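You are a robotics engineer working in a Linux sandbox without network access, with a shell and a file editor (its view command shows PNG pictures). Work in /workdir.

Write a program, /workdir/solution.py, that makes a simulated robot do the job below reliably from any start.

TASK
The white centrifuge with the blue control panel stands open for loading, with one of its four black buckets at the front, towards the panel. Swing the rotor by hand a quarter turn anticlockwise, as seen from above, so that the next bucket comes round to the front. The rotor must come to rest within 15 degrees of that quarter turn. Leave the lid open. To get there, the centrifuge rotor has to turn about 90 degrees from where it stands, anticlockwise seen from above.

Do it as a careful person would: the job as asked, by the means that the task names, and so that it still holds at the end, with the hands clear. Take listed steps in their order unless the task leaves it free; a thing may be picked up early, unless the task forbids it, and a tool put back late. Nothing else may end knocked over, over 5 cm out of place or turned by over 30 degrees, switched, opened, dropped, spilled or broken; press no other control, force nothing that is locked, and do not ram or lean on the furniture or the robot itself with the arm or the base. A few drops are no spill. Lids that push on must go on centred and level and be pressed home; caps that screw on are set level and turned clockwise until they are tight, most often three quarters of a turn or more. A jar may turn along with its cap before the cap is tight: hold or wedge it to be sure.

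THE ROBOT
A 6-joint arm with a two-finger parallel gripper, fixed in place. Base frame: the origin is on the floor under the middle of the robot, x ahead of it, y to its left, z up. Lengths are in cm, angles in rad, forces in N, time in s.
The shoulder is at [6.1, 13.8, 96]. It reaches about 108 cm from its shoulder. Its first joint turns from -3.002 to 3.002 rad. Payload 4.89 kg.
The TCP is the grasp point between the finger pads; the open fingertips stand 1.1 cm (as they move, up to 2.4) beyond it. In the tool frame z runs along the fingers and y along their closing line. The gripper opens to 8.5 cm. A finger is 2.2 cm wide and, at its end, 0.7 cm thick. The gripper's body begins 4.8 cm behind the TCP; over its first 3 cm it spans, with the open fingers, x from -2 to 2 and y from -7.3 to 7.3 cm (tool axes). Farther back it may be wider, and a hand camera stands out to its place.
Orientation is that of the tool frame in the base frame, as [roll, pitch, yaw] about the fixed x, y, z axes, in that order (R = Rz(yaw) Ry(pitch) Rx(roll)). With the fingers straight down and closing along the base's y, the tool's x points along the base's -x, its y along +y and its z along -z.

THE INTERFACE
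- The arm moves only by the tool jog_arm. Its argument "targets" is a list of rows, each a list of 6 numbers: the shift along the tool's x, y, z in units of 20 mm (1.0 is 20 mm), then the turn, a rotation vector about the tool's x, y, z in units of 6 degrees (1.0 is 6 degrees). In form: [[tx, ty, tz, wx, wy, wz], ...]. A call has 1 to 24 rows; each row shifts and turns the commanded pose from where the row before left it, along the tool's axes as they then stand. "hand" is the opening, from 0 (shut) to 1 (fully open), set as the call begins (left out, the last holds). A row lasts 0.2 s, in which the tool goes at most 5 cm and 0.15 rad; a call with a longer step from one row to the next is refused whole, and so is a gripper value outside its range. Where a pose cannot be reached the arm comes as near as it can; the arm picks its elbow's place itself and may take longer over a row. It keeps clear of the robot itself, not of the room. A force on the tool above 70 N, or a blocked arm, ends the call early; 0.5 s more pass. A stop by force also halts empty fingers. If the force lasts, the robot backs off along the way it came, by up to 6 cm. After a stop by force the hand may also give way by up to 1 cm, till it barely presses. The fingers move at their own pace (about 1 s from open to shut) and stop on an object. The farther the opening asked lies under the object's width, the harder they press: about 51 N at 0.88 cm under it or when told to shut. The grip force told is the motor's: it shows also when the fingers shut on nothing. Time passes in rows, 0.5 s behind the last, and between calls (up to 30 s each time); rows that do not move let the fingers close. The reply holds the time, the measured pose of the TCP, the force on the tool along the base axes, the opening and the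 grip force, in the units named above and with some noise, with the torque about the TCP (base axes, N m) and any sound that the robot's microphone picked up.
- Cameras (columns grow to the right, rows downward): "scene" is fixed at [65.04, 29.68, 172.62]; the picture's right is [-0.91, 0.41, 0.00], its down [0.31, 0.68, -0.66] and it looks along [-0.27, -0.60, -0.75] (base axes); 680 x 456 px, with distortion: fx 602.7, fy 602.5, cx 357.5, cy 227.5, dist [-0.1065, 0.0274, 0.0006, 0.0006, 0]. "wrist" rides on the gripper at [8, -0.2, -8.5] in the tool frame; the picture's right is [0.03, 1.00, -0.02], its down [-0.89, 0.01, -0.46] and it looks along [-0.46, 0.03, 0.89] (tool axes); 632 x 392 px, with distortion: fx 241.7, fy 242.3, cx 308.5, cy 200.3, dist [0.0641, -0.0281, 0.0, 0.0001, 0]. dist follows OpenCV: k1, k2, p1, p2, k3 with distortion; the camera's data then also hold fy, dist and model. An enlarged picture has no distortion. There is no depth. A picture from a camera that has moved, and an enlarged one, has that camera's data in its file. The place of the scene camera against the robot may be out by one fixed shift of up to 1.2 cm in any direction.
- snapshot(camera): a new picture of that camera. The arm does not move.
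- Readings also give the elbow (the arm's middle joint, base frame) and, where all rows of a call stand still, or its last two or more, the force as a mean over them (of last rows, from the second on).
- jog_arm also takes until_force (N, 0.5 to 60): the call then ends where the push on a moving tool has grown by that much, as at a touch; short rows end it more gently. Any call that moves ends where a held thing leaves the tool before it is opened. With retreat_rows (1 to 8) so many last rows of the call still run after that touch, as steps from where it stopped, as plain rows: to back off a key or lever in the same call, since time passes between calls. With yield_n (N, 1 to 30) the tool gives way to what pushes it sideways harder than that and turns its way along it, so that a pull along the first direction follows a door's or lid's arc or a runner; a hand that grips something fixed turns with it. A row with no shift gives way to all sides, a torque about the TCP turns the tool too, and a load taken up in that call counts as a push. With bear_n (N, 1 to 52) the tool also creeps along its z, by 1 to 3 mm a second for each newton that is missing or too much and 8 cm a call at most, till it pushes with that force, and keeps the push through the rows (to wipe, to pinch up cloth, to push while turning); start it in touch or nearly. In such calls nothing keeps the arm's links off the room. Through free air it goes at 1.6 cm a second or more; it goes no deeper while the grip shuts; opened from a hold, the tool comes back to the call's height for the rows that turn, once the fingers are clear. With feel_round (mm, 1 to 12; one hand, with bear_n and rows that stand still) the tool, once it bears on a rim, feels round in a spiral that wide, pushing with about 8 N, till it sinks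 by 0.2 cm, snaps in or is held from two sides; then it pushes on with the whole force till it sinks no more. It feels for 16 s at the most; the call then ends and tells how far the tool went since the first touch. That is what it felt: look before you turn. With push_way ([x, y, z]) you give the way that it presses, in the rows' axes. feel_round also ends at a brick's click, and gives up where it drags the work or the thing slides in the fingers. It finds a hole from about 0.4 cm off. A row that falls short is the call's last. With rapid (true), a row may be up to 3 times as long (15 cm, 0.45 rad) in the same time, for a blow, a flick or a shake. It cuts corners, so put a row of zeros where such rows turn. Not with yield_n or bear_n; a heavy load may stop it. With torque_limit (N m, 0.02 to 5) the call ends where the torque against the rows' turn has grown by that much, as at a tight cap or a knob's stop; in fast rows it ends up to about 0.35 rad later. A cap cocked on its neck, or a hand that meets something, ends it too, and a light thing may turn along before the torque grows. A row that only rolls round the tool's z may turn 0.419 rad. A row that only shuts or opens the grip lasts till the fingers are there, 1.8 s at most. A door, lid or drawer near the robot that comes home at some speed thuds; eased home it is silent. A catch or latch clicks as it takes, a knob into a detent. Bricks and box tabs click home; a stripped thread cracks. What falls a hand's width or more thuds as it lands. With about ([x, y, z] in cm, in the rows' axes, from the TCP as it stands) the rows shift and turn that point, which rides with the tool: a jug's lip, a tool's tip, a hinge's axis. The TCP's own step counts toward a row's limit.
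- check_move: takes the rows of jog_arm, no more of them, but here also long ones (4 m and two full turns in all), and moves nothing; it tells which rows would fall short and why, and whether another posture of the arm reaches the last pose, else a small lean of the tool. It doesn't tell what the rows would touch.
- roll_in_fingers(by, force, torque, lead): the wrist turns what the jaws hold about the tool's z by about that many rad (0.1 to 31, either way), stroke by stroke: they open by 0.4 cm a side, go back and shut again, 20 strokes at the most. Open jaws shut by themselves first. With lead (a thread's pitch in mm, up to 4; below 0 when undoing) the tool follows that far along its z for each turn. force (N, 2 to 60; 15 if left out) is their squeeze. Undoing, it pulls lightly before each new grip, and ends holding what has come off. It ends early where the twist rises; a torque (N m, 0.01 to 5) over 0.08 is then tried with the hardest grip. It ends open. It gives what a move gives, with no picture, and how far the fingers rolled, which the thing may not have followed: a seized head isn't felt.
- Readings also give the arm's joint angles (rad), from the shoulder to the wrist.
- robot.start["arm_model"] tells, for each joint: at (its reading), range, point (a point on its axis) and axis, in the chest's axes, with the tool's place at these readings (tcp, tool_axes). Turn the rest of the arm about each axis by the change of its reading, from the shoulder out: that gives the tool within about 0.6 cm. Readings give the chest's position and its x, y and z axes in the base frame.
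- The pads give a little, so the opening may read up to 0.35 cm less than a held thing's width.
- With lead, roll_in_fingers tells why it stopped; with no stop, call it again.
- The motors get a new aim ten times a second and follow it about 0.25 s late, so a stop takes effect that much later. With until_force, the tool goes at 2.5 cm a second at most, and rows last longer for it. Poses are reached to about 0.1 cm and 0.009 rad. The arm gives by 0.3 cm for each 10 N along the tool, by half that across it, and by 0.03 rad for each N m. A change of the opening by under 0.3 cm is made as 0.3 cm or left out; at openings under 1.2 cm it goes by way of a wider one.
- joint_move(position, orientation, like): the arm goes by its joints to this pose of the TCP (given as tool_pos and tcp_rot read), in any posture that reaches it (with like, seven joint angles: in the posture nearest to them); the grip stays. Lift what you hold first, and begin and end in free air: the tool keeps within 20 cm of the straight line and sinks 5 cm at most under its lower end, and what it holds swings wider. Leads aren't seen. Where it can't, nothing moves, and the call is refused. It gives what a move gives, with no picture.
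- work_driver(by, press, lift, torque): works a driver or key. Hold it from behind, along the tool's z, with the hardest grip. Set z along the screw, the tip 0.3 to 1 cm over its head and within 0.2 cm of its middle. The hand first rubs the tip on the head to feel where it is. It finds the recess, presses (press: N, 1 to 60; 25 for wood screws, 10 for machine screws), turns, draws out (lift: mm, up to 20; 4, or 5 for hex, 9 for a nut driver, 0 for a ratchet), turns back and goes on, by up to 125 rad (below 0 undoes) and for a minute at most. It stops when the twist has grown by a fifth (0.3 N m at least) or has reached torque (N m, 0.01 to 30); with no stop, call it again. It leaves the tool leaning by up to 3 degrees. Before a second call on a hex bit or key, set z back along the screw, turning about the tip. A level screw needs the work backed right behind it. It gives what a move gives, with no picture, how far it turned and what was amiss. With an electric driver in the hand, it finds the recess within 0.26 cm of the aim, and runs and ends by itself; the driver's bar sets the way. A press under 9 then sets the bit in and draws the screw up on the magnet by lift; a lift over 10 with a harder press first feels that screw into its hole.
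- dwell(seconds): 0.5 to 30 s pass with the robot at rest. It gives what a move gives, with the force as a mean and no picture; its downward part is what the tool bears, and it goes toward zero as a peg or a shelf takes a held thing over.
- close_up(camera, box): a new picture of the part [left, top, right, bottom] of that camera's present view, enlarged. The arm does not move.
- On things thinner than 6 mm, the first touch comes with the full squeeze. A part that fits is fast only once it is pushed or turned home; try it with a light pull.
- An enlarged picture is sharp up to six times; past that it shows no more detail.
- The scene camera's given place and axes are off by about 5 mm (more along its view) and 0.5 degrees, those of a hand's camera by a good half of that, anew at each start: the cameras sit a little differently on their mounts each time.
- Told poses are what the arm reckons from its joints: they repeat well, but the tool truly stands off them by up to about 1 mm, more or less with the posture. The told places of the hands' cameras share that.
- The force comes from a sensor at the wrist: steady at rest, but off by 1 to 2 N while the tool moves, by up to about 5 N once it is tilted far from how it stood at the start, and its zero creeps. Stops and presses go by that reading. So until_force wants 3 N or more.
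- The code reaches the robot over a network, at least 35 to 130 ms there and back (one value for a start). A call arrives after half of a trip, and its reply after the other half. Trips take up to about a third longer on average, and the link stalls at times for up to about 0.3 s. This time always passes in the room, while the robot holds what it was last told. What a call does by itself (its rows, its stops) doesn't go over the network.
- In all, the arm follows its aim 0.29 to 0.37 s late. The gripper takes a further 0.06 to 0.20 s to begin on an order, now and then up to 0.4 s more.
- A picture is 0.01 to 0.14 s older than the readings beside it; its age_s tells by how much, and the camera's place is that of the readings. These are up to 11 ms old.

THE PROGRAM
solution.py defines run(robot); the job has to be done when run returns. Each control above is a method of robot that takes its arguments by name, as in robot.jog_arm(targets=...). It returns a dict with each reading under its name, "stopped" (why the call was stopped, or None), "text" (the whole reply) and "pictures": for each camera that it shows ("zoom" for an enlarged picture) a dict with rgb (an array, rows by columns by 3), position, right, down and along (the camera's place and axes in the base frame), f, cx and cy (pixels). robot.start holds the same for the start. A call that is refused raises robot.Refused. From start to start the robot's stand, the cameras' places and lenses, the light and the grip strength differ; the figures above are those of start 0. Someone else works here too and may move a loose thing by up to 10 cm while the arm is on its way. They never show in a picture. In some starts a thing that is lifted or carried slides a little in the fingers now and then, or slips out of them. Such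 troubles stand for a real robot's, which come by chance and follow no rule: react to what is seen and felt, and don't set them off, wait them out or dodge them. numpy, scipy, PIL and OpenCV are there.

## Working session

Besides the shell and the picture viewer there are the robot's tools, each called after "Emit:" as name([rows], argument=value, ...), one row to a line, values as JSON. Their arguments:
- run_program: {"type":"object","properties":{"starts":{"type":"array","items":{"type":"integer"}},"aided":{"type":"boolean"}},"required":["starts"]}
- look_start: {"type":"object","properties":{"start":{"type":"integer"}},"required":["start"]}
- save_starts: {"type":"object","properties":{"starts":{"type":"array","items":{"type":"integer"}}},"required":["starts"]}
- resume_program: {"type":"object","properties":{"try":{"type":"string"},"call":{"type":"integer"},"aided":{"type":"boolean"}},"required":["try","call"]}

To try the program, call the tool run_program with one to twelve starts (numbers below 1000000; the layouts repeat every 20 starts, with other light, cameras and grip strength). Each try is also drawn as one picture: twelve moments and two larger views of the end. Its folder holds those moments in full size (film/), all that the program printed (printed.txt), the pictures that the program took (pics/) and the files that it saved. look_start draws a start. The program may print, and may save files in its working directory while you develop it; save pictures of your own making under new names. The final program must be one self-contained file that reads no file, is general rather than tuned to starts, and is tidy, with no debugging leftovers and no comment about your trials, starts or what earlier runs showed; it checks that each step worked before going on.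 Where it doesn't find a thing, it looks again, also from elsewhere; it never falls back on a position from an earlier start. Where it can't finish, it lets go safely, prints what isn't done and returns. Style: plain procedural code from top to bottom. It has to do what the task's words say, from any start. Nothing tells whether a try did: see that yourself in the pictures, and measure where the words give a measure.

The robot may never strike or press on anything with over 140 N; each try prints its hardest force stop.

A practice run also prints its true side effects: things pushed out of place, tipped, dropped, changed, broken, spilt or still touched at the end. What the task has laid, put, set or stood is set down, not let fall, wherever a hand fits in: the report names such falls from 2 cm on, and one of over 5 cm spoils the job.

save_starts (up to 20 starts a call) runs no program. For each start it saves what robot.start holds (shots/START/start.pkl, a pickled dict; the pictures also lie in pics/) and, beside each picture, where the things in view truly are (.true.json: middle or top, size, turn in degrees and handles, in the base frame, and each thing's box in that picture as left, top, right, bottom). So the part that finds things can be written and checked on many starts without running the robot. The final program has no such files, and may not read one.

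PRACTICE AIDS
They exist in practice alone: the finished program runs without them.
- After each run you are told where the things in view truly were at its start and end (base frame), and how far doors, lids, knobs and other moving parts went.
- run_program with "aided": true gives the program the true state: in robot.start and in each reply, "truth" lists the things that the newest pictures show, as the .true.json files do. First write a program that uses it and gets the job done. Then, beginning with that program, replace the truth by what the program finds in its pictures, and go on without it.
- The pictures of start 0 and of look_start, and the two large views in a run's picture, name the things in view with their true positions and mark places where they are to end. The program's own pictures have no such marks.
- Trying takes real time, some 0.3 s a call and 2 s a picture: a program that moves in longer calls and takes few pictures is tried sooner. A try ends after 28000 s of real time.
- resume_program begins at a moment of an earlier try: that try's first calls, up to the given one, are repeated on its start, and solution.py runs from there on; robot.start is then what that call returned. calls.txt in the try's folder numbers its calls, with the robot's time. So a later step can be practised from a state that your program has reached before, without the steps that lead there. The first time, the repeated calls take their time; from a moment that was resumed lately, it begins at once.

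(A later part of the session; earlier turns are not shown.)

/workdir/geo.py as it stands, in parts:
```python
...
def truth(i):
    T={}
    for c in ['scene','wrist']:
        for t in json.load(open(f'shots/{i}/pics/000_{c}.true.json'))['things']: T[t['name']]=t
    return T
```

Emit:
save_starts(starts=[56,58,59,60,61,62,63,64,65,66,67,68,69,70,71,72,73,74,75,76])

```text
shots/56: start.pkl, pics/000_scene.true.json, pics/000_wrist.true.json
shots/58: start.pkl, pics/000_scene.true.json, pics/000_wrist.true.json
shots/59: start.pkl, pics/000_scene.true.json, pics/000_wrist.true.json
shots/60: start.pkl, pics/000_scene.true.json, pics/000_wrist.true.json
shots/61: start.pkl, pics/000_scene.true.json, pics/000_wrist.true.json
shots/62: start.pkl, pics/000_scene.true.json, pics/000_wrist.true.json
shots/63: start.pkl, pics/000_scene.true.json, pics/000_wrist.true.json
shots/64: start.pkl, pics/000_scene.true.json, pics/000_wrist.true.json
shots/65: start.pkl, pics/000_scene.true.json, pics/000_wrist.true.json
shots/66: start.pkl, pics/000_scene.true.json, pics/000_wrist.true.json
shots/67: start.pkl, pics/000_scene.true.json, pics/000_wrist.true.json
shots/68: start.pkl, pics/000_scene.true.json, pics/000_wrist.true.json
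shots/69: start.pkl, pics/000_scene.true.json, pics/000_wrist.true.json
shots/70: start.pkl, pics/000_scene.true.json, pics/000_wrist.true.json
shots/71: start.pkl, pics/000_scene.true.json, pics/000_wrist.true.json
shots/72: start.pkl, pics/000_scene.true.json, pics/000_wrist.true.json
shots/73: start.pkl, pics/000_scene.true.json, pics/000_wrist.true.json
shots/74: start.pkl, pics/000_scene.true.json, pics/000_wrist.true.json
shots/75: start.pkl, pics/000_scene.true.json, pics/000_wrist.true.json
shots/76: start.pkl, pics/000_scene.true.json, pics/000_wrist.true.json
```

```bash
cd /workdir; cat > vis.py <<'E'
import cv2
import numpy as np
from scipy.ndimage import map_coordinates
from scipy.optimize import least_squares

GASKET_RADIUS = 18.0

def lens(cam):
    matrix = np.array([[cam["f"], 0, cam["cx"]], [0, cam.get("fy", cam["f"]), cam["cy"]], [0, 0, 1.0]])
    return matrix, np.array(cam.get("dist", np.zeros(5)), float)

def rays(cam, pixels):
    """Sight lines (base axes, not of unit length) through these pixels."""
    flat = cv2.undistortPoints(np.array(pixels, float).reshape(-1, 1, 2), *lens(cam)).reshape(-1, 2)
    return flat[:, :1] * cam["right"] + flat[:, 1:] * cam["down"] + cam["along"]

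def project(cam, points):
    """Pixels of base-frame points; NaN for those outside the picture."""
    matrix, (k1, k2, p1, p2, k3) = lens(cam)
    offset = points - cam["position"]
    depth = np.maximum(offset @ cam["along"], 1e-3)
    x, y = offset @ cam["right"] / depth, offset @ cam["down"] / depth
    r2 = x * x + y * y
    gain = 1 + r2 * (k1 + r2 * (k2 + r2 * k3))
    u = matrix[0, 0] * (x * gain + 2 * p1 * x * y + p2 * (r2 + 2 * x * x)) + matrix[0, 2]
    v = matrix[1, 1] * (y * gain + 2 * p2 * x * y + p1 * (r2 + 2 * y * y)) + matrix[1, 2]
    rows, columns = cam["rgb"].shape[:2]
    widest = 1.3 * (rows ** 2 + columns ** 2) / (2 * cam["f"]) ** 2
    inside = (r2 < widest) & (u >= 0) & (u <= columns - 1) & (v >= 0) & (v <= rows - 1)
    return np.where(inside[..., None], np.stack([u, v], -1), np.nan)

def log_grey(cam, blur=1.0):
    return np.log(cv2.GaussianBlur(cam["rgb"].astype(np.float32).mean(2), (0, 0), blur) + 8)

def sample(cam, image, points):
    pixels = project(cam, points)
    seen = np.isfinite(pixels[..., 0])
    pixels = np.nan_to_num(pixels)
    return np.where(seen, map_coordinates(image, [pixels[..., 1], pixels[..., 0]], order=1), np.nan)

def level(angle):
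    return np.stack([np.cos(angle), np.sin(angle), np.zeros_like(angle)], -1)

def find_gasket(cam):
    """The black gasket round the bowl, as the vector from the camera to its middle in gasket radii."""
    grey = log_grey(cam)
    gx, gy = cv2.Sobel(grey, cv2.CV_32F, 1, 0), cv2.Sobel(grey, cv2.CV_32F, 0, 1)
    v, u = np.nonzero(cv2.Canny((gx * 100).astype(np.int16), (gy * 100).astype(np.int16), 60, 120, L2gradient=True))
    tangent = np.stack([-gy[v, u], gx[v, u]], 1) / np.hypot(gx[v, u], gy[v, u])[:, None]
    a, b = rays(cam, np.stack([u, v], 1)), rays(cam, np.stack([u, v], 1) + tangent)
    steep = a[:, 2] < -0.15 * np.linalg.norm(a, axis=1)
    if steep.sum() < 100: return None
    a, b = a[steep, :2] / -a[steep, 2:], b[steep, :2] / -b[steep, 2:]
    normal = (b - a) @ [[0, 1], [-1, 0]]
    normal /= np.linalg.norm(normal, axis=1)[:, None]
    i, j = np.random.default_rng(0).integers(len(a), size=(2, 60000))
    dn, dp = normal[i] - normal[j], a[i] - a[j]
    spread = (dn * dn).sum(1)
    radius = (dn * dp).sum(1) / np.maximum(spread, 1e-6)
    good = (spread > 0.7) & (radius > 0.1) & (radius < 1.6) & (np.linalg.norm(dp - radius[:, None] * dn, axis=1) < 0.04 * radius)
    centre = (a[i] + a[j] - radius[:, None] * (normal[i] + normal[j])) / 2
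    ring = level(np.linspace(0, 2 * np.pi, 120, endpoint=False))
    best, best_score = None, 0
    for c, r in list(zip(centre[good], radius[good]))[:300]:
        for band in (0.06, 0.03, 0.015):
            d = a - c
            dist = np.linalg.norm(d, axis=1)
            on = (abs(dist - r) < band * r) & ((d * normal).sum(1) > 0.95 * dist)
            if on.sum() < 100: break
            x = np.linalg.lstsq(np.c_[2 * a[on], np.ones(on.sum())], (a[on] ** 2).sum(1), rcond=None)[0]
            c, r = x[:2], np.sqrt(x[2] + x[:2] @ x[:2])
        else:
            way = np.append(c, -1) / r
            black, white, whiter = (sample(cam, grey, cam["position"] + way + k * ring) for k in (0.97, 1.03, 1.08))
            score = np.mean(np.minimum(white, whiter) - black > 0.4)
            if score > best_score: best, best_score = way, score
    return best, best_score
E
cat > t1.py <<'E'
from geo import truth
from vis import *
import pickle,os,time
lay={}
ids=sorted(map(int,os.listdir('shots')))
for i in ids:
    T=truth(i)
    if 'centrifuge rotor' in T and 'centrifuge' in T: lay[tuple(T['centrifuge rotor']['pivot'])]=T['centrifuge']
for i in ids:
    d=pickle.load(open(f'shots/{i}/start.pkl','rb')); T=truth(i); cam=d['pictures']['scene']
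    t=time.time(); w,sc=find_gasket(cam); t=time.time()-t
    w2,sc2=find_gasket(d['pictures']['wrist'])
    if 'centrifuge rotor' not in T: print(i,'SHUT',round(sc,2),round(sc2,2)); continue
    p=T['centrifuge rotor']['pivot']; C=lay.get(tuple(p))
    if C is None: print(i,sc); continue
    s=C['size'][0]/38.1; c=np.array([p[0],p[1],C['foot_top_z'][1]])
    R=(c[2]-cam['position'][2])/w[2]
    e2=np.linalg.norm(d['pictures']['wrist']['position']+16.8*s*w2-c) if w2 is not None else -1
    print(i,f'{sc:.2f} s={s:.3f} R/s={R/s:.2f}',np.round(cam['position']+R*w-c,1)[:2],f'{t:.1f}s | {sc2:.2f} {e2:.1f} | dz {d["tool_pos"][2]-c[2]:.1f} D {np.linalg.norm(w):.1f}')
E
python3 t1.py
```

```text
0 1.00 s=1.139 R/s=16.85 [-1.2  0.1] 0.6s | 0.28 87.0 | dz 8.4 D 4.3
1 0.96 s=1.039 R/s=17.17 [ 0.8 -1.6] 0.5s | 0.38 0.4 | dz 11.7 D 3.6
2 0.81 s=1.136 R/s=17.47 [2.4 0.5] 0.5s | 0.31 94.1 | dz 11.2 D 3.6
3 0.82 s=1.126 R/s=17.13 [ 0.1 -0.7] 0.5s | 0.26 71.5 | dz 8.7 D 3.7
4 1.00 s=1.042 R/s=17.56 [-1.9 -1.7] 0.6s | 0.24 87.4 | dz 4.9 D 4.3
5 0.97 s=1.026 R/s=17.46 [-0.9 -1.5] 0.6s | 0.45 0.4 | dz 8.7 D 3.5
6 1.00 s=1.010 R/s=17.69 [-0.6 -0.6] 0.6s | 0.43 0.3 | dz 10.5 D 3.8
7 0.62 s=1.126 R/s=16.94 [ 1. -0.] 0.4s | 0.26 22.3 | dz 6.0 D 4.4
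8 0.72 s=1.136 R/s=17.16 [0.9 0.7] 0.4s | 0.22 24.0 | dz 3.7 D 4.5
9 1.00 s=1.024 R/s=17.48 [1.9 0.8] 0.5s | 0.35 47.6 | dz 11.5 D 3.8
10 0.94 s=1.121 R/s=14.93 [-0.8 -0.9] 0.6s | 0.30 21.7 | dz 3.7 D 3.3
11 1.00 s=1.129 R/s=16.98 [-0.6 -0.5] 0.6s | 0.54 0.2 | dz 12.4 D 3.3
12 1.00 s=1.139 R/s=16.91 [-0.7  0. ] 0.6s | 0.35 1.1 | dz 8.6 D 3.2
13 0.80 s=1.047 R/s=17.39 [-0.4 -1. ] 0.6s | 0.33 142.4 | dz 7.9 D 3.0
14 0.86 s=1.029 R/s=17.00 [ 0.1 -0.4] 0.5s | 0.40 1.1 | dz 13.9 D 3.4
15 0.88 s=1.155 R/s=17.20 [1.4 1.8] 0.5s | 0.22 46.7 | dz 6.4 D 3.5
16 0.62 s=1.129 R/s=17.21 [1.  1.8] 0.5s | 0.35 3.6 | dz 7.8 D 4.0
17 SHUT 0.21 0.23
18 0.88 s=1.152 R/s=17.06 [ 0.3 -0.7] 0.6s | 0.46 0.4 | dz 8.2 D 3.1
19 1.00 s=1.050 R/s=16.92 [ 0.2 -0.1] 0.5s | 0.25 49.9 | dz 4.9 D 3.7
20 0.84 s=1.139 R/s=17.10 [0.7 0.5] 0.4s | 0.52 0.7 | dz 7.9 D 3.5
21 1.00 s=1.039 R/s=17.13 [-0.1 -1.4] 0.5s | 0.28 76.5 | dz 10.1 D 4.1
22 1.00 s=1.136 R/s=17.25 [1.8 0.5] 0.4s | 0.22 73.1 | dz 2.5 D 3.4
23 1.00 s=1.126 R/s=17.10 [1.4 0.7] 0.6s | 0.24 73.5 | dz 0.2 D 6.4
24 0.71 s=1.042 R/s=17.16 [-0.4 -0.6] 0.5s | 0.29 44.6 | dz 3.4 D 3.6
25 0.85 s=1.026 R/s=17.40 [ 0.1 -1.1] 0.5s | 0.46 0.3 | dz 8.3 D 3.6
26 0.96 s=1.010 R/s=17.40 [-1.3 -0.6] 0.5s | 0.41 0.6 | dz 11.4 D 3.7
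27 1.00 s=1.126 R/s=16.65 [-0.7  0.1] 0.6s | 0.52 0.6 | dz 7.7 D 3.3
28 1.00 s=1.136 R/s=17.43 [ 0.  -2.2] 0.6s | 0.58 0.4 | dz 10.6 D 3.5
29 1.00 s=1.024 R/s=17.38 [0.8 0.1] 0.5s | 0.42 1.0 | dz 11.9 D 3.5
30 1.00 s=1.121 R/s=16.99 [-0.3  0.1] 0.5s | 0.25 75.8 | dz 9.7 D 3.8
31 1.00 s=1.129 R/s=17.63 [-0.3 -1.8] 0.6s | 0.49 0.3 | dz 11.9 D 3.1
32 0.94 s=1.139 R/s=17.41 [-0.5 -1.5] 0.6s | 0.36 48.0 | dz 7.7 D 3.1
33 1.00 s=1.047 R/s=16.96 [0.7 0.3] 0.5s | 0.33 37.9 | dz 6.4 D 3.4
34 1.00 s=1.029 R/s=16.95 [-0.7 -0.3] 0.4s | 0.34 0.6 | dz 13.4 D 5.5
35 0.89 s=1.155 R/s=17.55 [ 0.1 -2.6] 0.5s | 0.25 20.3 | dz 4.8 D 3.6
36 0.81 s=1.129 R/s=17.00 [ 1.  -0.9] 0.6s | 0.28 88.7 | dz 4.2 D 3.8
37 SHUT 0.19 0.25
38 0.93 s=1.152 R/s=17.14 [-0.  -0.8] 0.7s | 0.37 0.2 | dz 10.7 D 3.3
39 1.00 s=1.050 R/s=17.10 [-0.4 -1.5] 0.7s | 0.71 0.1 | dz 10.1 D 3.6
40 0.69 s=1.139 R/s=17.01 [-0.7 -1.6] 0.6s | 0.35 5.4 | dz 12.5 D 3.0
41 1.00 s=1.039 R/s=16.58 [-0.2  0.3] 0.5s | 0.22 23.5 | dz 8.4 D 5.0
42 1.00 s=1.136 R/s=17.12 [-0.2 -0.8] 0.6s | 0.26 0.6 | dz 7.1 D 3.5
43 1.00 s=1.126 R/s=16.84 [0.4 1.2] 0.5s | 0.25 37.6 | dz 5.3 D 3.4
44 1.00 s=1.042 R/s=16.85 [1.  0.5] 0.4s | 0.25 92.9 | dz 5.5 D 4.1
45 0.92 s=1.026 R/s=16.90 [0.5 0.3] 0.6s | 0.80 0.3 | dz 13.5 D 3.8
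46 0.86 s=1.010 R/s=17.73 [-0.7 -2.9] 0.4s | 0.40 0.5 | dz 6.5 D 3.9
47 1.00 s=1.126 R/s=17.50 [-0.6 -2.6] 0.5s | 0.28 91.0 | dz 7.8 D 4.1
48 0.72 s=1.136 R/s=17.39 [-0.6 -0.9] 0.7s | 0.30 18.3 | dz 7.1 D 2.9
49 0.82 s=1.024 R/s=17.25 [ 0.7 -1. ] 0.5s | 0.25 29.5 | dz 5.7 D 3.6
50 0.97 s=1.121 R/s=17.36 [-0.2 -1.8] 0.6s | 0.47 0.8 | dz 5.7 D 3.4
51 0.68 s=1.129 R/s=16.96 [ 0.7 -0. ] 0.4s | 0.25 22.6 | dz 6.1 D 4.1
52 0.66 s=1.139 R/s=17.34 [1.4 0.9] 0.4s | 0.30 23.0 | dz 6.1 D 4.1
53 0.92 s=1.047 R/s=17.33 [ 0.6 -0.6] 0.5s | 0.39 143.2 | dz 6.7 D 3.6
54 1.00 s=1.029 R/s=17.10 [-0.4 -1.5] 0.5s | 0.29 70.0 | dz 6.5 D 4.1
55 0.89 s=1.155 R/s=17.46 [-0.  -2.3] 0.5s | 0.25 29.5 | dz 10.1 D 3.6
56 1.00 s=1.129 R/s=17.28 [-0.4 -1.1] 0.5s | 0.29 60.1 | dz 7.9 D 3.9
57 1.00 s=1.000 R/s=17.11 [-0.2 -0.4] 0.5s | 0.26 37.9 | dz 10.4 D 3.9
58 0.90 s=1.152 R/s=17.00 [ 0.4 -0.8] 0.6s | 0.28 21.9 | dz 11.5 D 3.5
59 1.00 s=1.050 R/s=16.91 [ 0.5 -0.6] 0.5s | 0.55 0.4 | dz 13.6 D 3.8
60 1.00 s=1.139 R/s=17.25 [-0.5 -1.7] 0.6s | 0.64 0.8 | dz 9.0 D 3.1
61 0.59 s=1.039 R/s=17.12 [-1.   0.8] 0.4s | 0.25 20.4 | dz 6.2 D 4.4
62 1.00 s=1.136 R/s=17.14 [ 1.2 -0.8] 0.5s | 0.37 163.9 | dz 0.1 D 4.5
63 0.90 s=1.126 R/s=16.84 [-0.5 -0.2] 0.6s | 0.34 5.8 | dz 13.1 D 3.5
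64 0.97 s=1.042 R/s=17.44 [ 1.2 -0.2] 0.5s | 0.39 22.0 | dz 6.2 D 3.6
65 1.00 s=1.026 R/s=17.18 [ 0.1 -1.1] 0.6s | 0.36 1.0 | dz 8.6 D 3.7
66 1.00 s=1.010 R/s=17.08 [-0.7 -0.8] 0.5s | 0.26 43.4 | dz 4.6 D 5.6
67 0.83 s=1.126 R/s=17.21 [ 0.6 -0.4] 0.5s | 0.35 37.7 | dz 7.9 D 3.5
68 0.93 s=1.136 R/s=17.15 [1.8 0.8] 0.5s | 0.36 21.5 | dz 5.8 D 3.5
69 1.00 s=1.024 R/s=17.38 [-0.2 -1.7] 0.5s | 0.25 62.3 | dz 12.3 D 3.7
70 0.93 s=1.121 R/s=16.55 [-0.1  1.2] 0.6s | 0.33 25.0 | dz 6.1 D 3.1
71 0.96 s=1.129 R/s=17.16 [ 0.2 -1. ] 0.6s | 0.45 0.5 | dz 12.0 D 3.4
72 0.72 s=1.139 R/s=17.10 [0.8 0.3] 0.4s | 0.35 27.0 | dz 7.1 D 3.7
73 1.00 s=1.047 R/s=17.54 [1.5 0.3] 0.5s | 0.30 88.5 | dz 9.9 D 3.4
74 1.00 s=1.029 R/s=16.88 [0.5 0.1] 0.5s | 0.33 0.6 | dz 4.1 D 3.7
75 0.84 s=1.155 R/s=14.55 [-0.4 -0.3] 0.6s | 0.28 50.3 | dz 4.8 D 3.4
76 1.00 s=1.129 R/s=17.28 [-0.2 -1.2] 0.6s | 0.25 25.2 | dz 2.3 D 3.5
77 SHUT 0.2 0.25
97 0.97 s=1.000 R/s=17.14 [-1.1 -0. ] 0.6s | 0.48 0.4 | dz 12.7 D 3.4
117 SHUT 0.27 0.27
```

```bash
cd /workdir; cat > solution.py <<'E'
"""Turns the centrifuge rotor a quarter turn anticlockwise by its hub."""
import cv2
import numpy as np
from scipy.ndimage import map_coordinates
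from scipy.spatial.transform import Rotation

# The centrifuge's proportions in cm; its scale is measured anew each time.
GASKET_RADIUS = 18.2
BUCKET_DEPTH = 7.9
HUB_DEPTH = 8.2
BUCKET_CIRCLE = 8.6
HOLE_RADIUS = 0.97
HUB_WIDTH = 3.45
HUB_HEIGHT = 1.3

FULL_OPENING = 8.5
SHUT_TIP = 2.4
UP = np.array([0.0, 0.0, 1.0])
QUARTER = np.pi / 2


class Unfinished(Exception):
    """A step could not be done."""


def level(angle):
    """Level unit vectors at these headings."""
    return np.stack([np.cos(angle), np.sin(angle), np.zeros_like(angle)], -1)


def lens(cam):
    matrix = np.array([[cam["f"], 0, cam["cx"]], [0, cam.get("fy", cam["f"]), cam["cy"]], [0, 0, 1.0]])
    return matrix, np.array(cam.get("dist", np.zeros(5)), float)


def rays(cam, pixels):
    """Sight lines (base axes, not of unit length) through these pixels."""
    flat = cv2.undistortPoints(np.array(pixels, float).reshape(-1, 1, 2), *lens(cam)).reshape(-1, 2)
    return flat[:, :1] * cam["right"] + flat[:, 1:] * cam["down"] + cam["along"]


def project(cam, points):
    """Pixels of base-frame points; NaN for those outside the picture."""
    matrix, (k1, k2, p1, p2, k3) = lens(cam)
    offset = points - cam["position"]
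    depth = np.maximum(offset @ cam["along"], 1e-3)
    x, y = offset @ cam["right"] / depth, offset @ cam["down"] / depth
    r2 = x * x + y * y
    gain = 1 + r2 * (k1 + r2 * (k2 + r2 * k3))
    u = matrix[0, 0] * (x * gain + 2 * p1 * x * y + p2 * (r2 + 2 * x * x)) + matrix[0, 2]
    v = matrix[1, 1] * (y * gain + 2 * p2 * x * y + p1 * (r2 + 2 * y * y)) + matrix[1, 2]
    rows, columns = cam["rgb"].shape[:2]
    widest = 1.3 * (rows ** 2 + columns ** 2) / (2 * cam["f"]) ** 2
    inside = (r2 < widest) & (u >= 0) & (u <= columns - 1) & (v >= 0) & (v <= rows - 1)
    return np.where(inside[..., None], np.stack([u, v], -1), np.nan)


def log_grey(cam):
    return np.log(cv2.GaussianBlur(cam["rgb"].astype(np.float32).mean(2), (0, 0), 1.0) + 8)


def sample(cam, image, points):
    """The image's values at base-frame points; NaN outside the picture."""
    pixels = project(cam, points)
    seen = np.isfinite(pixels[..., 0])
    pixels = np.nan_to_num(pixels)
    return np.where(seen, map_coordinates(image, [pixels[..., 1], pixels[..., 0]], order=1), np.nan)


def find_gasket(cam):
    """The black gasket round the bowl, as (camera place, way from there to its middle at scale 1), or None."""
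    grey = log_grey(cam)
    gx, gy = cv2.Sobel(grey, cv2.CV_32F, 1, 0), cv2.Sobel(grey, cv2.CV_32F, 0, 1)
    v, u = np.nonzero(cv2.Canny(np.int16(100 * gx), np.int16(100 * gy), 60, 120, L2gradient=True))
    if len(u) < 100:
        return None
    pixels = np.stack([u, v], 1)
    tangent = np.stack([-gy[v, u], gx[v, u]], 1) / np.hypot(gx[v, u], gy[v, u])[:, None]
    sight, beside = rays(cam, pixels), rays(cam, pixels + tangent)
    steep = sight[:, 2] < -0.15 * np.linalg.norm(sight, axis=1)
    if steep.sum() < 100:
        return None

    # On a level plane one unit under the camera the gasket is a circle, dark inside.
    edge = sight[steep, :2] / -sight[steep, 2:]
    normal = (beside[steep, :2] / -beside[steep, 2:] - edge) @ [[0, 1], [-1, 0]]
    normal /= np.linalg.norm(normal, axis=1)[:, None]
    i, j = np.random.default_rng(0).integers(len(edge), size=(2, 60000))
    turn, chord = normal[i] - normal[j], edge[i] - edge[j]
    spread = (turn * turn).sum(1)
    radii = (turn * chord).sum(1) / np.maximum(spread, 1e-6)
    misfit = np.linalg.norm(chord - radii[:, None] * turn, axis=1)
    likely = (spread > 0.7) & (radii > 0.1) & (radii < 1.6) & (misfit < 0.04 * radii)
    middles = (edge[i] + edge[j] - radii[:, None] * (normal[i] + normal[j])) / 2

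    ring = GASKET_RADIUS * level(np.linspace(0, 2 * np.pi, 120, endpoint=False))
    best, best_share = None, 0.48
    for middle, radius in zip(middles[likely][:300], radii[likely][:300]):
        for band in (0.06, 0.03, 0.015):
            distance = np.linalg.norm(edge - middle, axis=1)
            on = (abs(distance - radius) < band * radius) & (((edge - middle) * normal).sum(1) > 0.95 * distance)
            if on.sum() < 100:
                break
            fit = np.linalg.lstsq(np.c_[2 * edge[on], np.ones(on.sum())], (edge[on] ** 2).sum(1), rcond=None)[0]
            middle, radius = fit[:2], np.sqrt(fit[2] + fit[:2] @ fit[:2])
        else:
            way = np.append(middle, -1) * GASKET_RADIUS / radius
            black, *white = (sample(cam, grey, cam["position"] + way + k * ring) for k in (0.97, 1.03, 1.07, 1.11))
            share = np.mean(np.min(white, axis=0) - black > 0.4)
            if share > best_share:
                best, best_share = (np.array(cam["position"]), way), share
    print("gasket", round(best_share, 2))  #DBG
    return best


def place_gasket(sightings):
    """The gasket's middle, the centrifuge's scale and the sightings' disagreement in cm."""
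    places, ways = np.array(sightings).transpose(1, 0, 2)
    a, b = (ways - ways.mean(0)).ravel(), (places.mean(0) - places).ravel()
    scale = (a @ b + 10) / (a @ a + 10)
    middles = places + scale * ways
    return middles[-1], scale, np.linalg.norm(middles[-1] - middles[0])


def find_rotor(cam, bowl, scale, least):
    """The rotor's middle (x, y) and its angle modulo a quarter turn, from at least so many bucket holes, or None."""
    cell, half, reach = 0.1, 140, 25
    axis = np.arange(-half, half + 1) * cell
    x, y = np.meshgrid(axis, axis)
    plan = sample(cam, log_grey(cam), bowl + scale * np.stack([x, y, np.full_like(x, -BUCKET_DEPTH)], -1))

    # A hole is darker than its rim on every side.
    holeness = np.zeros_like(plan)
    for way in level(np.linspace(0, 2 * np.pi, 24, endpoint=False)):
        outer, inner = (np.roll(plan, np.rint(-way[:2] * k * HOLE_RADIUS / cell).astype(int), (1, 0))
                        for k in (1.2, 0.8))
        holeness += np.tanh(np.nan_to_num(outer - inner) / 0.2) / 24

    quarters = 1j ** np.arange(4)
    widened = cv2.dilate(np.maximum(holeness, 0) ** 2, np.ones((3, 3)))
    best_score, spots = -1, None
    for radius in np.arange(0.9, 1.11, 0.025) * BUCKET_CIRCLE / cell:
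        for angle in np.radians(np.arange(0, 90, 1.5)):
            arms = radius * np.exp(1j * angle) * quarters
            corners = np.rint(np.c_[arms.imag, arms.real]).astype(int) + half - reach
            score = sum(widened[v:v + 2 * reach + 1, u:u + 2 * reach + 1] for v, u in corners)
            if score.max() > best_score:
                best_score, spots = score.max(), corners + np.unravel_index(score.argmax(), score.shape)

    holes, terms = [], []
    peaks = []  #DBG
    for (v, u), quarter in zip(spots, quarters):
        near = np.s_[v - 5:v + 6, u - 5:u + 6]
        peak = holeness[near].max()
        peaks.append(peak)  #DBG
        if peak > 0.55:
            weights = np.maximum(holeness[near] - 0.8 * peak, 0)
            holes.append(np.average(x[near] + 1j * y[near], weights=weights))
            terms.append([1, quarter])
    print("peaks", np.round(peaks, 2))  #DBG
    if len(holes) < least:
        return None
    middle, arm = np.linalg.lstsq(terms, holes, rcond=None)[0]
    print("rotor", np.round(middle, 2), round(abs(arm), 2), round(np.degrees(np.angle(arm)), 1), np.round(abs(np.dot(terms, [middle, arm]) - holes).max(), 2))  #DBG
    if abs(np.dot(terms, [middle, arm]) - holes).max() > 0.4:
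        return None
    return bowl[:2] + scale * np.array([middle.real, middle.imag]), np.angle(arm)


def note_pose(aim, reading):
    aim["place"] = np.array(reading["tool_pos"], float)
    aim["turn"] = Rotation.from_euler("xyz", reading["tcp_rot"])


def move(robot, aim, place, yaw=None, step=3.5, swing=0.13, **options):
    """Goes straight to a place, fingers down, the hand camera towards yaw. aim keeps the commanded pose."""
    turn = aim["turn"] if yaw is None else Rotation.from_euler("xyz", [np.pi, 0, yaw])
    shift, twist = place - aim["place"], (aim["turn"].inv() * turn).as_rotvec()
    count = int(np.ceil(max(np.linalg.norm(shift) / step, np.linalg.norm(twist) / swing, 1)))
    rows = []
    for i in range(count):
        axes = aim["turn"] * Rotation.from_rotvec(twist * i / count)
        rows.append(np.r_[axes.inv().apply(shift / count) / 2, np.degrees(twist / count) / 6].tolist())
    for first in range(0, count, 24):
        reading = robot.jog_arm(targets=rows[first:first + 24], **options)
        if reading["stopped"]:
            break
    aim.update(place=np.array(place), turn=turn)
    print("  move", np.round(place, 2), reading["tool_pos"], round(np.degrees(reading["tcp_rot"][2]), 1), reading["contact_force"], reading["moment"], reading["grip_width"], reading["finger_force"], reading["stopped"])  #DBG
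    if reading["stopped"] or np.linalg.norm(place - reading["tool_pos"]) > 1.5:
        note_pose(aim, reading)
        return False
    return True


def travel(robot, aim, place, yaw=None, **options):
    if not move(robot, aim, place, yaw, **options):
        raise Unfinished("the arm was held up on its way")


def set_opening(robot, width):
    return robot.jog_arm(targets=[[0.0] * 6] * 2, hand=float(np.clip(width / FULL_OPENING, 0, 1)))


def picture(robot, camera):
    return robot.snapshot(camera=camera)["pictures"][camera]


def heading(way):
    return np.arctan2(way[1], way[0])


def nearest_turn(angle, expected):
    """The angle, known modulo a quarter turn, that lies nearest to the expected one."""
    return expected + (angle - expected + QUARTER / 2) % QUARTER - QUARTER / 2


def locate_bowl(robot, aim):
    """The middle of the bowl's mouth and the centrifuge's scale, from two views that agree."""
    sighting = find_gasket(robot.start["pictures"]["scene"])
    if sighting is None:
        raise Unfinished("the open bowl was not found")
    bowl = sighting[0] + sighting[1]
    for short, side, height in ((12, 0, 14), (16, 6, 17), (10, -6, 12), (16, 6, 17)):
        yaw = heading(-bowl)
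        post = bowl + short * level(yaw) + side * level(yaw + QUARTER) + height * UP
        rise = post[2] - 3 - aim["place"][2]
        if rise > 0:
            travel(robot, aim, aim["place"] + rise * UP)
        travel(robot, aim, post, yaw)
        latest = find_gasket(picture(robot, "wrist"))
        if latest is None:
            continue
        bowl, scale, gap = place_gasket([sighting, latest])
        print("bowl", np.round(bowl, 2), round(scale, 3), round(gap, 2))  #DBG
        if gap < 3.5 and 0.8 < scale < 1.2:
            return bowl, scale
        sighting, bowl = latest, latest[0] + latest[1]
    raise Unfinished("no two views of the bowl agreed")


def run(robot):
    aim = {}
    note_pose(aim, robot.start)
    try:
        bowl, scale = locate_bowl(robot, aim)
        yaw = heading(-bowl) - QUARTER / 2
        above = bowl + 6 * UP
        views = []
        for look in (yaw + QUARTER, yaw):
            travel(robot, aim, above, look)
            views.append(find_rotor(picture(robot, "wrist"), bowl, scale, 3))
        if None in views:
            raise Unfinished("the rotor was not found")
        a, b = (complex(*middle) for middle, _ in views)
        axis = (a - 1j * b) / (1 - 1j)
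        bowl = np.array([axis.real, axis.imag, bowl[2]])
        zero = views[1][1]
        print("axis", np.round(bowl, 2))  #DBG
        hub = bowl - HUB_DEPTH * scale * UP
        travel(robot, aim, hub + (SHUT_TIP + 3) * UP, step=2, hand=0)
        set_opening(robot, 0)
        if move(robot, aim, hub + (SHUT_TIP - 2) * UP, step=0.3, until_force=4):
            raise Unfinished("the hub was not felt")
        print("touch", aim["place"][2] - SHUT_TIP - hub[2])  #DBG
        hub[2] = aim["place"][2] - SHUT_TIP
        bowl = hub + HUB_DEPTH * scale * UP
        travel(robot, aim, hub + (SHUT_TIP + 0.7) * UP)
        set_opening(robot, HUB_WIDTH * scale + 2.4)
        hold = hub + (SHUT_TIP - 0.75 * HUB_HEIGHT * scale) * UP
        travel(robot, aim, hold, step=0.4, until_force=5)
        reading = set_opening(robot, HUB_WIDTH * scale - 0.4)
        print("grip", reading["grip_width"], HUB_WIDTH * scale, reading["finger_force"], reading["contact_force"])  #DBG
        turned = 0
        for _ in range(3):
            yaw += QUARTER / 3
            travel(robot, aim, hold, yaw, swing=0.07, torque_limit=0.5)
            seen = find_rotor(picture(robot, "wrist"), bowl, scale, 2)
            turned = nearest_turn(seen[1] - zero, turned + QUARTER / 3) if seen else turned + QUARTER / 3
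        set_opening(robot, HUB_WIDTH * scale + 2.4)
        travel(robot, aim, bowl + 6 * UP, step=2)
        seen = find_rotor(picture(robot, "wrist"), bowl, scale, 3)
        print(np.degrees(nearest_turn(seen[1] - zero, turned)))
    except Unfinished as reason:
        print("Not done:", reason)
E
```

```text
(no output)
```

Emit:
run_program(starts=[10,23,7,6])

```text
start 10: the program ran to its end; ended at 35 s after 23 calls; force stops 0; side effects: none; picture: runs/009_start10/film.png
truly, at the start (base frame, cm): centrifuge rotor middle [53.7, -36.0, 104.2], turned to -0.0 degrees (shut 0.0, open 360.0); centrifuge stop key middle [22.8, -29.1, 106.2], slid to -0.0 (shut 0.0, open 0.3); centrifuge start key middle [26.5, -25.5, 106.2], slid to -0.0 (shut 0.0, open 0.3); water bath heat dial middle [6.4, -60.7, 99.5], turned to -0.0 degrees (shut 0.0, open 170.0); centrifuge middle [50.6, -32.8, 104.7], turned -135.0 degrees; water bath power switch middle [2.8, -64.4, 99.2], turned to -11.0 degrees (shut -11.0, open 11.0); water bath middle [21.4, -71.4, 101.5], turned -135.0 degrees; centrifuge time dial middle [45.1, -6.5, 106.5], turned to 0.0 degrees (shut 0.0, open 120.0)
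truly, at the end (base frame, cm): centrifuge rotor middle [53.7, -36.0, 104.2], turned to 90.7 degrees (shut 0.0, open 360.0); centrifuge middle [50.6, -32.8, 104.7], turned -135.0 degrees; centrifuge lid middle [69.0, -51.6, 137.4], turned to 88.0 degrees (shut 0.0, open 88.0); centrifuge start key middle [26.5, -25.5, 106.2], slid to -0.0 (shut 0.0, open 0.3); centrifuge time dial middle [45.1, -6.5, 106.5], turned to 0.0 degrees (shut 0.0, open 120.0); centrifuge stop key middle [22.8, -29.1, 106.2], slid to -0.0 (shut 0.0, open 0.3)
truly, parts that move: centrifuge rotor turns from 0 (shut) to 360 (open) degrees: -0 at the start, -0 to 90.7 on the way, 90.7 at the end; centrifuge stop key slides from 0 (shut) to 3 (open) mm: -0 at the start, -0 to -0 on the way, -0 at the end; centrifuge start key slides from 0 (shut) to 3 (open) mm: -0 at the start, -0 to -0 on the way, -0 at the end; water bath heat dial turns from 0 (shut) to 170 (open) degrees: -0 at the start, -0 to -0 on the way, -0 at the end; water bath power switch turns from -11 (shut) to 11 (open) degrees: -11 at the start, -11 to -11 on the way, -11 at the end; centrifuge time dial turns from 0 (shut) to 120 (open) degrees: 0 at the start, 0 to 0 on the way, 0 at the end; centrifuge lid turns from 0 (shut) to 88 (open) degrees: 88 at the start, 88 to 88 on the way, 88 at the end
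gasket 0.77
  move [ 23.26 -42.7  129.06] [23.25, -42.67, 129.05] 180.0 [0.2, -0.2, -0.4] [0.02, 0.03, -0.01] 8.53 0.0 None
  move [ 44.59 -28.6  132.06] [44.57, -28.51, 132.1] 147.1 [0.5, -0.2, 0.3] [0.02, 0.06, 0.0] 8.53 0.0 None
gasket 0.85
bowl [ 54.08 -35.81 115.72] 1.03 1.33
  move [ 54.08 -35.81 121.72] [54.03, -35.81, 121.75] -168.4 [0.4, -0.1, 0.6] [0.01, 0.04, 0.01] 8.53 0.0 None
peaks [0.99 1.   1.   1.  ]
rotor (-0.14+0.26j) 8.66 44.6 0.02
  move [ 54.08 -35.81 121.72] [54.01, -35.81, 121.78] 101.4 [-0.2, -0.1, 0.7] [0.0, -0.03, 0.0] 8.53 0.1 None
peaks [1. 1. 1. 1.]
rotor (0.03-0.48j) 8.67 44.4 0.04
axis [ 53.65 -36.01 115.72]
  move [ 53.65 -36.01 112.68] [53.65, -35.94, 112.71] 101.4 [0.0, -0.1, 0.7] [0.01, -0.01, -0.01] 0.0 43.5 None
  move [ 53.65 -36.01 107.68] [53.68, -36.0, 109.93] 101.4 [0.1, -0.2, 1.5] [-0.01, -0.01, 0.0] 0.0 68.8 stopped in row 12: the force on the tool changed by as much as was asked; the commanded pose now lies on the row's line, as far along as the tool got
touch 0.25447860346577045
  move [ 53.65 -36.01 110.63] [53.62, -36.01, 110.64] 101.4 [-0.1, 0.1, 0.2] [-0.01, -0.02, -0.01] 0.0 62.8 None
  move [ 53.65 -36.01 108.93] [53.62, -36.03, 108.89] 101.4 [0.2, 0.0, 0.9] [0.0, 0.03, 0.02] 5.97 0.1 None
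grip 3.67 3.554583083103761 46.8 [-0.6, -0.3, 0.9]
  move [ 53.65 -36.01 108.93] [53.7, -36.0, 108.89] 131.6 [3.0, 1.9, 0.4] [-0.1, -0.09, 0.0] 3.67 46.7 None
peaks [1.   1.   0.39 0.34]
rotor (0.4+0.12j) 8.49 74.8 0.0
  move [ 53.65 -36.01 108.93] [53.7, -35.99, 108.89] 161.6 [2.8, 2.1, 1.2] [0.26, -0.04, 0.02] 3.67 46.6 None
peaks [0.28 1.   1.   0.31]
rotor (0.33+0.31j) 8.49 14.8 0.0
  move [ 53.65 -36.01 108.93] [53.71, -35.97, 108.88] -168.3 [3.0, 1.6, 2.5] [0.8, 0.08, 0.01] 3.67 46.3 None
peaks [0.38 1.   1.   0.24]
rotor (0.14+0.43j) 8.51 45.1 0.0
  move [ 53.65 -36.01 121.98] [53.59, -36.01, 121.91] -168.2 [-0.1, 0.2, -0.4] [-0.02, -0.01, -0.01] 5.97 0.0 None
peaks [0.99 1.   1.   1.  ]
rotor (0.19+0.41j) 8.54 45.2 0.02
90.74769411288827

start 23: the program ran to its end; ended at 2 s after 1 calls; force stops 0; side effects: none; picture: runs/009_start23/film.png
truly, at the start (base frame, cm): centrifuge rotor middle [54.9, -40.8, 105.7], turned to -0.0 degrees (shut 0.0, open 360.0); water bath heat dial middle [5.2, -60.8, 101.0], turned to -0.0 degrees (shut 0.0, open 170.0); centrifuge stop key middle [24.7, -30.9, 107.7], slid to -0.0 (shut 0.0, open 0.3); water bath power switch middle [1.2, -64.2, 100.7], turned to -11.0 degrees (shut -11.0, open 11.0); water bath middle [19.1, -73.1, 103.0], turned -141.0 degrees
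truly, at the end (base frame, cm): centrifuge rotor middle [54.9, -40.8, 105.7], turned to -0.0 degrees (shut 0.0, open 360.0); water bath heat dial middle [5.2, -60.8, 101.0], turned to -0.0 degrees (shut 0.0, open 170.0); centrifuge stop key middle [24.7, -30.9, 107.7], slid to -0.0 (shut 0.0, open 0.3); water bath power switch middle [1.2, -64.2, 100.7], turned to -11.0 degrees (shut -11.0, open 11.0); centrifuge start key middle [28.8, -27.6, 107.7], slid to -0.0 (shut 0.0, open 0.3); water bath middle [19.1, -73.1, 103.0], turned -141.0 degrees
truly, parts that move: centrifuge rotor turns from 0 (shut) to 360 (open) degrees: -0 at the start, -0 to -0 on the way, -0 at the end; water bath heat dial turns from 0 (shut) to 170 (open) degrees: -0 at the start, -0 to -0 on the way, -0 at the end; centrifuge stop key slides from 0 (shut) to 3 (open) mm: -0 at the start, -0 to -0 on the way, -0 at the end; water bath power switch turns from -11 (shut) to 11 (open) degrees: -11 at the start, -11 to -11 on the way, -11 at the end; centrifuge start key slides from 0 (shut) to 3 (open) mm: -0 at the start, -0 to -0 on the way, -0 at the end
gasket 1.0
  move [  9.24 -47.4  132.73] [9.25, -47.4, 125.33] -180.0 [0.4, 0.0, -0.1] [0.0, 0.04, 0.0] 8.52 0.0 None
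Not done: the arm was held up on its way

start 7: the program ran to its end; ended at 35 s after 23 calls; force stops 0; side effects: none; picture: runs/009_start7/film.png
truly, at the start (base frame, cm): centrifuge rotor middle [56.0, -36.9, 104.9], turned to -0.0 degrees (shut 0.0, open 360.0); centrifuge stop key middle [24.7, -31.4, 106.9], slid to -0.0 (shut 0.0, open 0.3); centrifuge start key middle [28.3, -27.6, 106.9], slid to -0.0 (shut 0.0, open 0.3); water bath heat dial middle [9.7, -63.8, 100.2], turned to -0.0 degrees (shut 0.0, open 170.0); water bath power switch middle [6.3, -67.7, 99.9], turned to -11.0 degrees (shut -11.0, open 11.0); water bath middle [25.2, -73.9, 102.2], turned -133.0 degrees; centrifuge middle [52.7, -33.8, 105.4], turned -133.0 degrees
truly, at the end (base frame, cm): centrifuge rotor middle [56.0, -36.9, 104.9], turned to 89.1 degrees (shut 0.0, open 360.0); centrifuge middle [52.7, -33.8, 105.4], turned -133.0 degrees; centrifuge lid middle [72.1, -51.8, 138.3], turned to 88.0 degrees (shut 0.0, open 88.0); centrifuge start key middle [28.3, -27.6, 106.9], slid to -0.0 (shut 0.0, open 0.3); centrifuge time dial middle [46.1, -7.7, 107.2], turned to 0.0 degrees (shut 0.0, open 120.0); centrifuge stop key middle [24.7, -31.4, 106.9], slid to -0.0 (shut 0.0, open 0.3)
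truly, parts that move: centrifuge rotor turns from 0 (shut) to 360 (open) degrees: -0 at the start, -0.5 to 89.1 on the way, 89.1 at the end; centrifuge stop key slides from 0 (shut) to 3 (open) mm: -0 at the start, -0 to -0 on the way, -0 at the end; centrifuge start key slides from 0 (shut) to 3 (open) mm: -0 at the start, -0 to -0 on the way, -0 at the end; water bath heat dial turns from 0 (shut) to 170 (open) degrees: -0 at the start, -0 to -0 on the way, -0 at the end; water bath power switch turns from -11 (shut) to 11 (open) degrees: -11 at the start, -11 to -11 on the way, -11 at the end; centrifuge time dial turns from 0 (shut) to 120 (open) degrees: 0 at the start, 0 to 0 on the way, 0 at the end; centrifuge lid turns from 0 (shut) to 88 (open) degrees: 88 at the start, 88 to 88 on the way, 88 at the end
gasket 0.62
  move [ 18.72 -43.61 129.74] [18.73, -43.6, 129.74] -179.8 [-0.4, 0.4, -0.7] [-0.07, -0.04, -0.01] 8.53 0.2 None
  move [ 44.28 -31.12 132.74] [44.31, -31.1, 132.75] 145.0 [-0.3, -0.1, 0.3] [0.01, -0.08, 0.0] 8.53 0.2 None
gasket 0.88
bowl [ 56.3  -36.63 116.98] 1.041 0.53
  move [ 56.3  -36.63 122.98] [56.36, -36.6, 123.02] -167.9 [-0.7, -0.1, 0.0] [-0.01, -0.1, 0.0] 8.53 0.0 None
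peaks [1. 1. 1. 1.]
rotor (-0.06+0.08j) 8.68 47.1 0.03
  move [ 56.3  -36.63 122.98] [56.34, -36.58, 123.01] 101.9 [-0.8, 0.0, -0.6] [-0.02, -0.11, -0.01] 8.53 0.0 None
peaks [1. 1. 1. 1.]
rotor (0.09-0.23j) 8.68 47.0 0.03
axis [ 56.15 -36.78 116.98]
  move [ 56.15 -36.78 113.84] [56.18, -36.72, 113.83] 101.9 [-1.0, -0.2, -0.3] [0.02, -0.15, 0.01] 0.0 49.3 None
  move [ 56.15 -36.78 108.84] [56.17, -36.74, 110.66] 101.9 [-0.9, 0.1, 0.6] [-0.03, -0.14, 0.01] 0.0 77.9 stopped in row 13: the force on the tool changed by as much as was asked; the commanded pose now lies on the row's line, as far along as the tool got
touch -0.18416681035982663
  move [ 56.15 -36.78 111.36] [56.19, -36.75, 111.4] 101.9 [-0.9, 0.7, -0.7] [-0.11, -0.13, -0.01] 0.0 67.9 None
  move [ 56.15 -36.78 109.65] [56.12, -36.78, 109.71] 101.9 [-1.3, -0.1, -0.4] [0.01, -0.18, 0.01] 6.04 0.0 None
grip 3.69 3.5900089887442697 51.7 [-4.9, -3.1, 0.0]
  move [ 56.15 -36.78 109.65] [56.07, -36.76, 109.69] 131.9 [-4.4, 2.3, 1.0] [-0.64, 1.15, 0.02] 3.69 50.4 None
peaks [1.   1.   0.54 0.57]
rotor (0.43-0.01j) 8.87 76.7 0.19
  move [ 56.15 -36.78 109.65] [56.07, -36.78, 109.68] 162.1 [-7.8, 0.2, 2.3] [1.49, -0.64, 0.01] 3.69 50.5 None
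peaks [0.4  1.   1.   0.47]
rotor (0.47+0.09j) 9.05 16.0 0.0
  move [ 56.15 -36.78 109.65] [56.07, -36.77, 109.66] -167.9 [-4.7, -0.8, -0.5] [-0.77, -0.21, 0.0] 3.69 50.9 None
peaks [0.19 1.   1.   0.4 ]
rotor (0.36+0.37j) 9.03 46.2 0.0
  move [ 56.15 -36.78 122.79] [56.11, -36.72, 122.84] -167.8 [-0.6, 0.5, -1.2] [-0.07, -0.08, -0.03] 5.96 0.0 None
peaks [1. 1. 1. 1.]
rotor (0.15+0.24j) 8.75 46.1 0.03
89.1465036617628

start 6: the program ran to its end; ended at 34 s after 22 calls; force stops 0; side effects: none; picture: runs/009_start6/film.png
truly, at the start (base frame, cm): centrifuge rotor middle [61.4, -28.2, 92.0], turned to -0.0 degrees (shut 0.0, open 360.0); centrifuge time dial middle [50.9, -2.6, 94.0], turned to 0.0 degrees (shut 0.0, open 120.0); centrifuge middle [58.3, -25.6, 92.4], turned -129.0 degrees; centrifuge lid middle [76.6, -40.6, 121.9], turned to 88.0 degrees (shut 0.0, open 88.0)
truly, at the end (base frame, cm): centrifuge rotor middle [61.4, -28.2, 92.0], turned to 90.3 degrees (shut 0.0, open 360.0); centrifuge middle [58.3, -25.6, 92.4], turned -129.0 degrees; centrifuge lid middle [76.6, -40.6, 121.9], turned to 88.0 degrees (shut 0.0, open 88.0); centrifuge time dial middle [50.9, -2.6, 94.0], turned to 0.0 degrees (shut 0.0, open 120.0); centrifuge cord middle [67.7, -65.8, 87.7]
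truly, parts that move: centrifuge rotor turns from 0 (shut) to 360 (open) degrees: -0 at the start, -0 to 90.3 on the way, 90.3 at the end; centrifuge time dial turns from 0 (shut) to 120 (open) degrees: 0 at the start, 0 to 0 on the way, 0 at the end; centrifuge lid turns from 0 (shut) to 88 (open) degrees: 88 at the start, 88 to 88 on the way, 88 at the end; centrifuge start key slides from 0 (shut) to 2 (open) mm: -0 at the start, -0 to -0 on the way, -0 at the end; centrifuge stop key slides from 0 (shut) to 2 (open) mm: -0 at the start, -0 to -0 on the way, -0 at the end
gasket 1.0
  move [ 49.19 -24.14 115.77] [49.14, -24.13, 115.78] 153.8 [0.2, 0.1, 0.2] [-0.03, 0.05, -0.01] 8.51 0.1 None
gasket 0.84
bowl [ 62.12 -28.09 101.67] 0.961 1.5
  move [ 62.12 -28.09 107.67] [62.13, -28.07, 107.63] -159.2 [-0.4, -0.7, 0.5] [0.08, -0.06, -0.02] 8.51 0.0 None
peaks [1. 1. 1. 1.]
rotor (-0.51+0.37j) 8.81 50.8 0.04
  move [ 62.12 -28.09 107.67] [62.13, -28.06, 107.64] 110.8 [-0.4, -0.2, 0.4] [0.03, -0.05, -0.02] 8.51 0.0 None
peaks [1. 1. 1. 1.]
rotor (-0.32-0.41j) 8.8 50.8 0.03
axis [ 61.35 -28.2  101.67]
  move [ 61.35 -28.2   99.19] [61.38, -28.18, 99.13] 110.8 [0.4, -0.4, 0.5] [0.07, 0.02, 0.01] 0.0 55.1 None
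  move [ 61.35 -28.2   94.19] [61.34, -28.18, 97.33] 110.9 [0.2, -0.7, 1.1] [0.06, -0.02, 0.01] 0.0 58.8 stopped in row 9: the force on the tool changed by as much as was asked; the commanded pose now lies on the row's line, as far along as the tool got
touch 1.1425912188707628
  move [ 61.35 -28.2   98.03] [61.37, -28.17, 97.99] 110.9 [0.2, 0.0, 0.3] [0.01, 0.02, -0.02] 0.0 55.6 None
  move [ 61.35 -28.2   96.39] [61.38, -28.23, 96.36] 110.9 [0.4, -0.3, 0.5] [0.06, 0.06, 0.01] 5.73 0.1 None
grip 3.36 3.3166099553853248 28.0 [0.1, -0.5, 0.6]
  move [ 61.35 -28.2   96.39] [61.42, -28.21, 96.36] 140.4 [0.5, 0.5, 0.8] [-0.49, 0.32, 0.0] 3.33 28.0 None
peaks [1.   1.   0.52 0.24]
rotor (0.26+0.24j) 8.37 80.5 0.0
  move [ 61.35 -28.2   96.39] [61.42, -28.19, 96.35] 170.8 [2.8, 1.5, 0.5] [-0.26, -0.06, -0.01] 3.33 28.5 None
peaks [0.16 1.   1.   0.5 ]
rotor (0.14+0.32j) 8.37 21.0 0.0
  move [ 61.35 -28.2   96.39] [61.44, -28.13, 96.33] -159.5 [0.3, 0.5, 2.9] [0.63, 0.36, -0.01] 3.33 28.4 None
peaks [0.19 1.   1.   0.41]
rotor (-0.02+0.36j) 8.37 51.1 0.0
  move [ 61.35 -28.2  108.81] [61.33, -28.17, 108.79] -159.5 [-0.1, -0.2, 0.0] [0.04, -0.03, -0.02] 5.73 0.1 None
peaks [1. 1. 1. 1.]
rotor (-0.04+0.29j) 8.33 51.1 0.02
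90.34937443752952
```

```bash
cd /workdir; cp solution.py v1.py; cat runs/009_start23/calls.txt; python3 - <<'E'
s=open('v1.py').read()
s=s[:s.index('def run')]+'''
def run(robot):
    print(robot.check_move(targets=[[0,0,-1.5,0,0,0]]*5)["text"])
    print(robot.check_move(targets=[[0,0,-1.5,0,0,0]]*2+[[-2,1,-0.5,0,0,0]]*8))
    r=robot.jog_arm(targets=[[0,0,-1.5,0,0,0]]*5); print(r["text"])
'''
open('solution.py','w').write(s)
E
python3 - <<'E'
import pickle,os,numpy as np
from geo import truth
out=[]
for i in sorted(map(int,os.listdir('/workdir/shots'))):
    d=pickle.load(open(f'/workdir/shots/{i}/start.pkl','rb'))
    out.append((d['joint angles'][0],i,d['tool_pos']))
for o in sorted(out)[:14]+sorted(out)[-8:]: print(o)
E
```

```text
1 1.9 s jog_arm
(-1.904, 62, [4.41, -45.54, 117.71])
(-1.799, 17, [9.4, -44.44, 110.97])
(-1.789, 23, [9.24, -47.4, 117.64])
(-1.785, 57, [9.29, -47.81, 114.82])
(-1.763, 49, [9.97, -49.83, 111.99])
(-1.714, 53, [13.3, -43.07, 115.25])
(-1.705, 69, [13.36, -45.96, 118.61])
(-1.639, 8, [16.38, -44.52, 121.51])
(-1.635, 117, [16.07, -51.73, 106.95])
(-1.616, 13, [17.51, -42.21, 116.53])
(-1.606, 76, [17.93, -43.94, 118.57])
(-1.588, 7, [18.72, -43.61, 122.62])
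(-1.552, 58, [20.06, -33.23, 130.49])
(-1.543, 40, [20.57, -42.7, 130.33])
(-0.145, 73, [52.42, 6.78, 118.5])
(-0.138, 21, [55.66, 6.61, 117.63])
(-0.138, 47, [46.52, 7.92, 124.41])
(-0.12, 36, [55.77, 7.48, 120.45])
(-0.028, 4, [60.29, 11.89, 111.95])
(-0.003, 0, [42.34, 13.25, 126.18])
(0.01, 44, [45.05, 13.83, 112.57])
(0.077, 41, [43.27, 16.31, 115.91])
```

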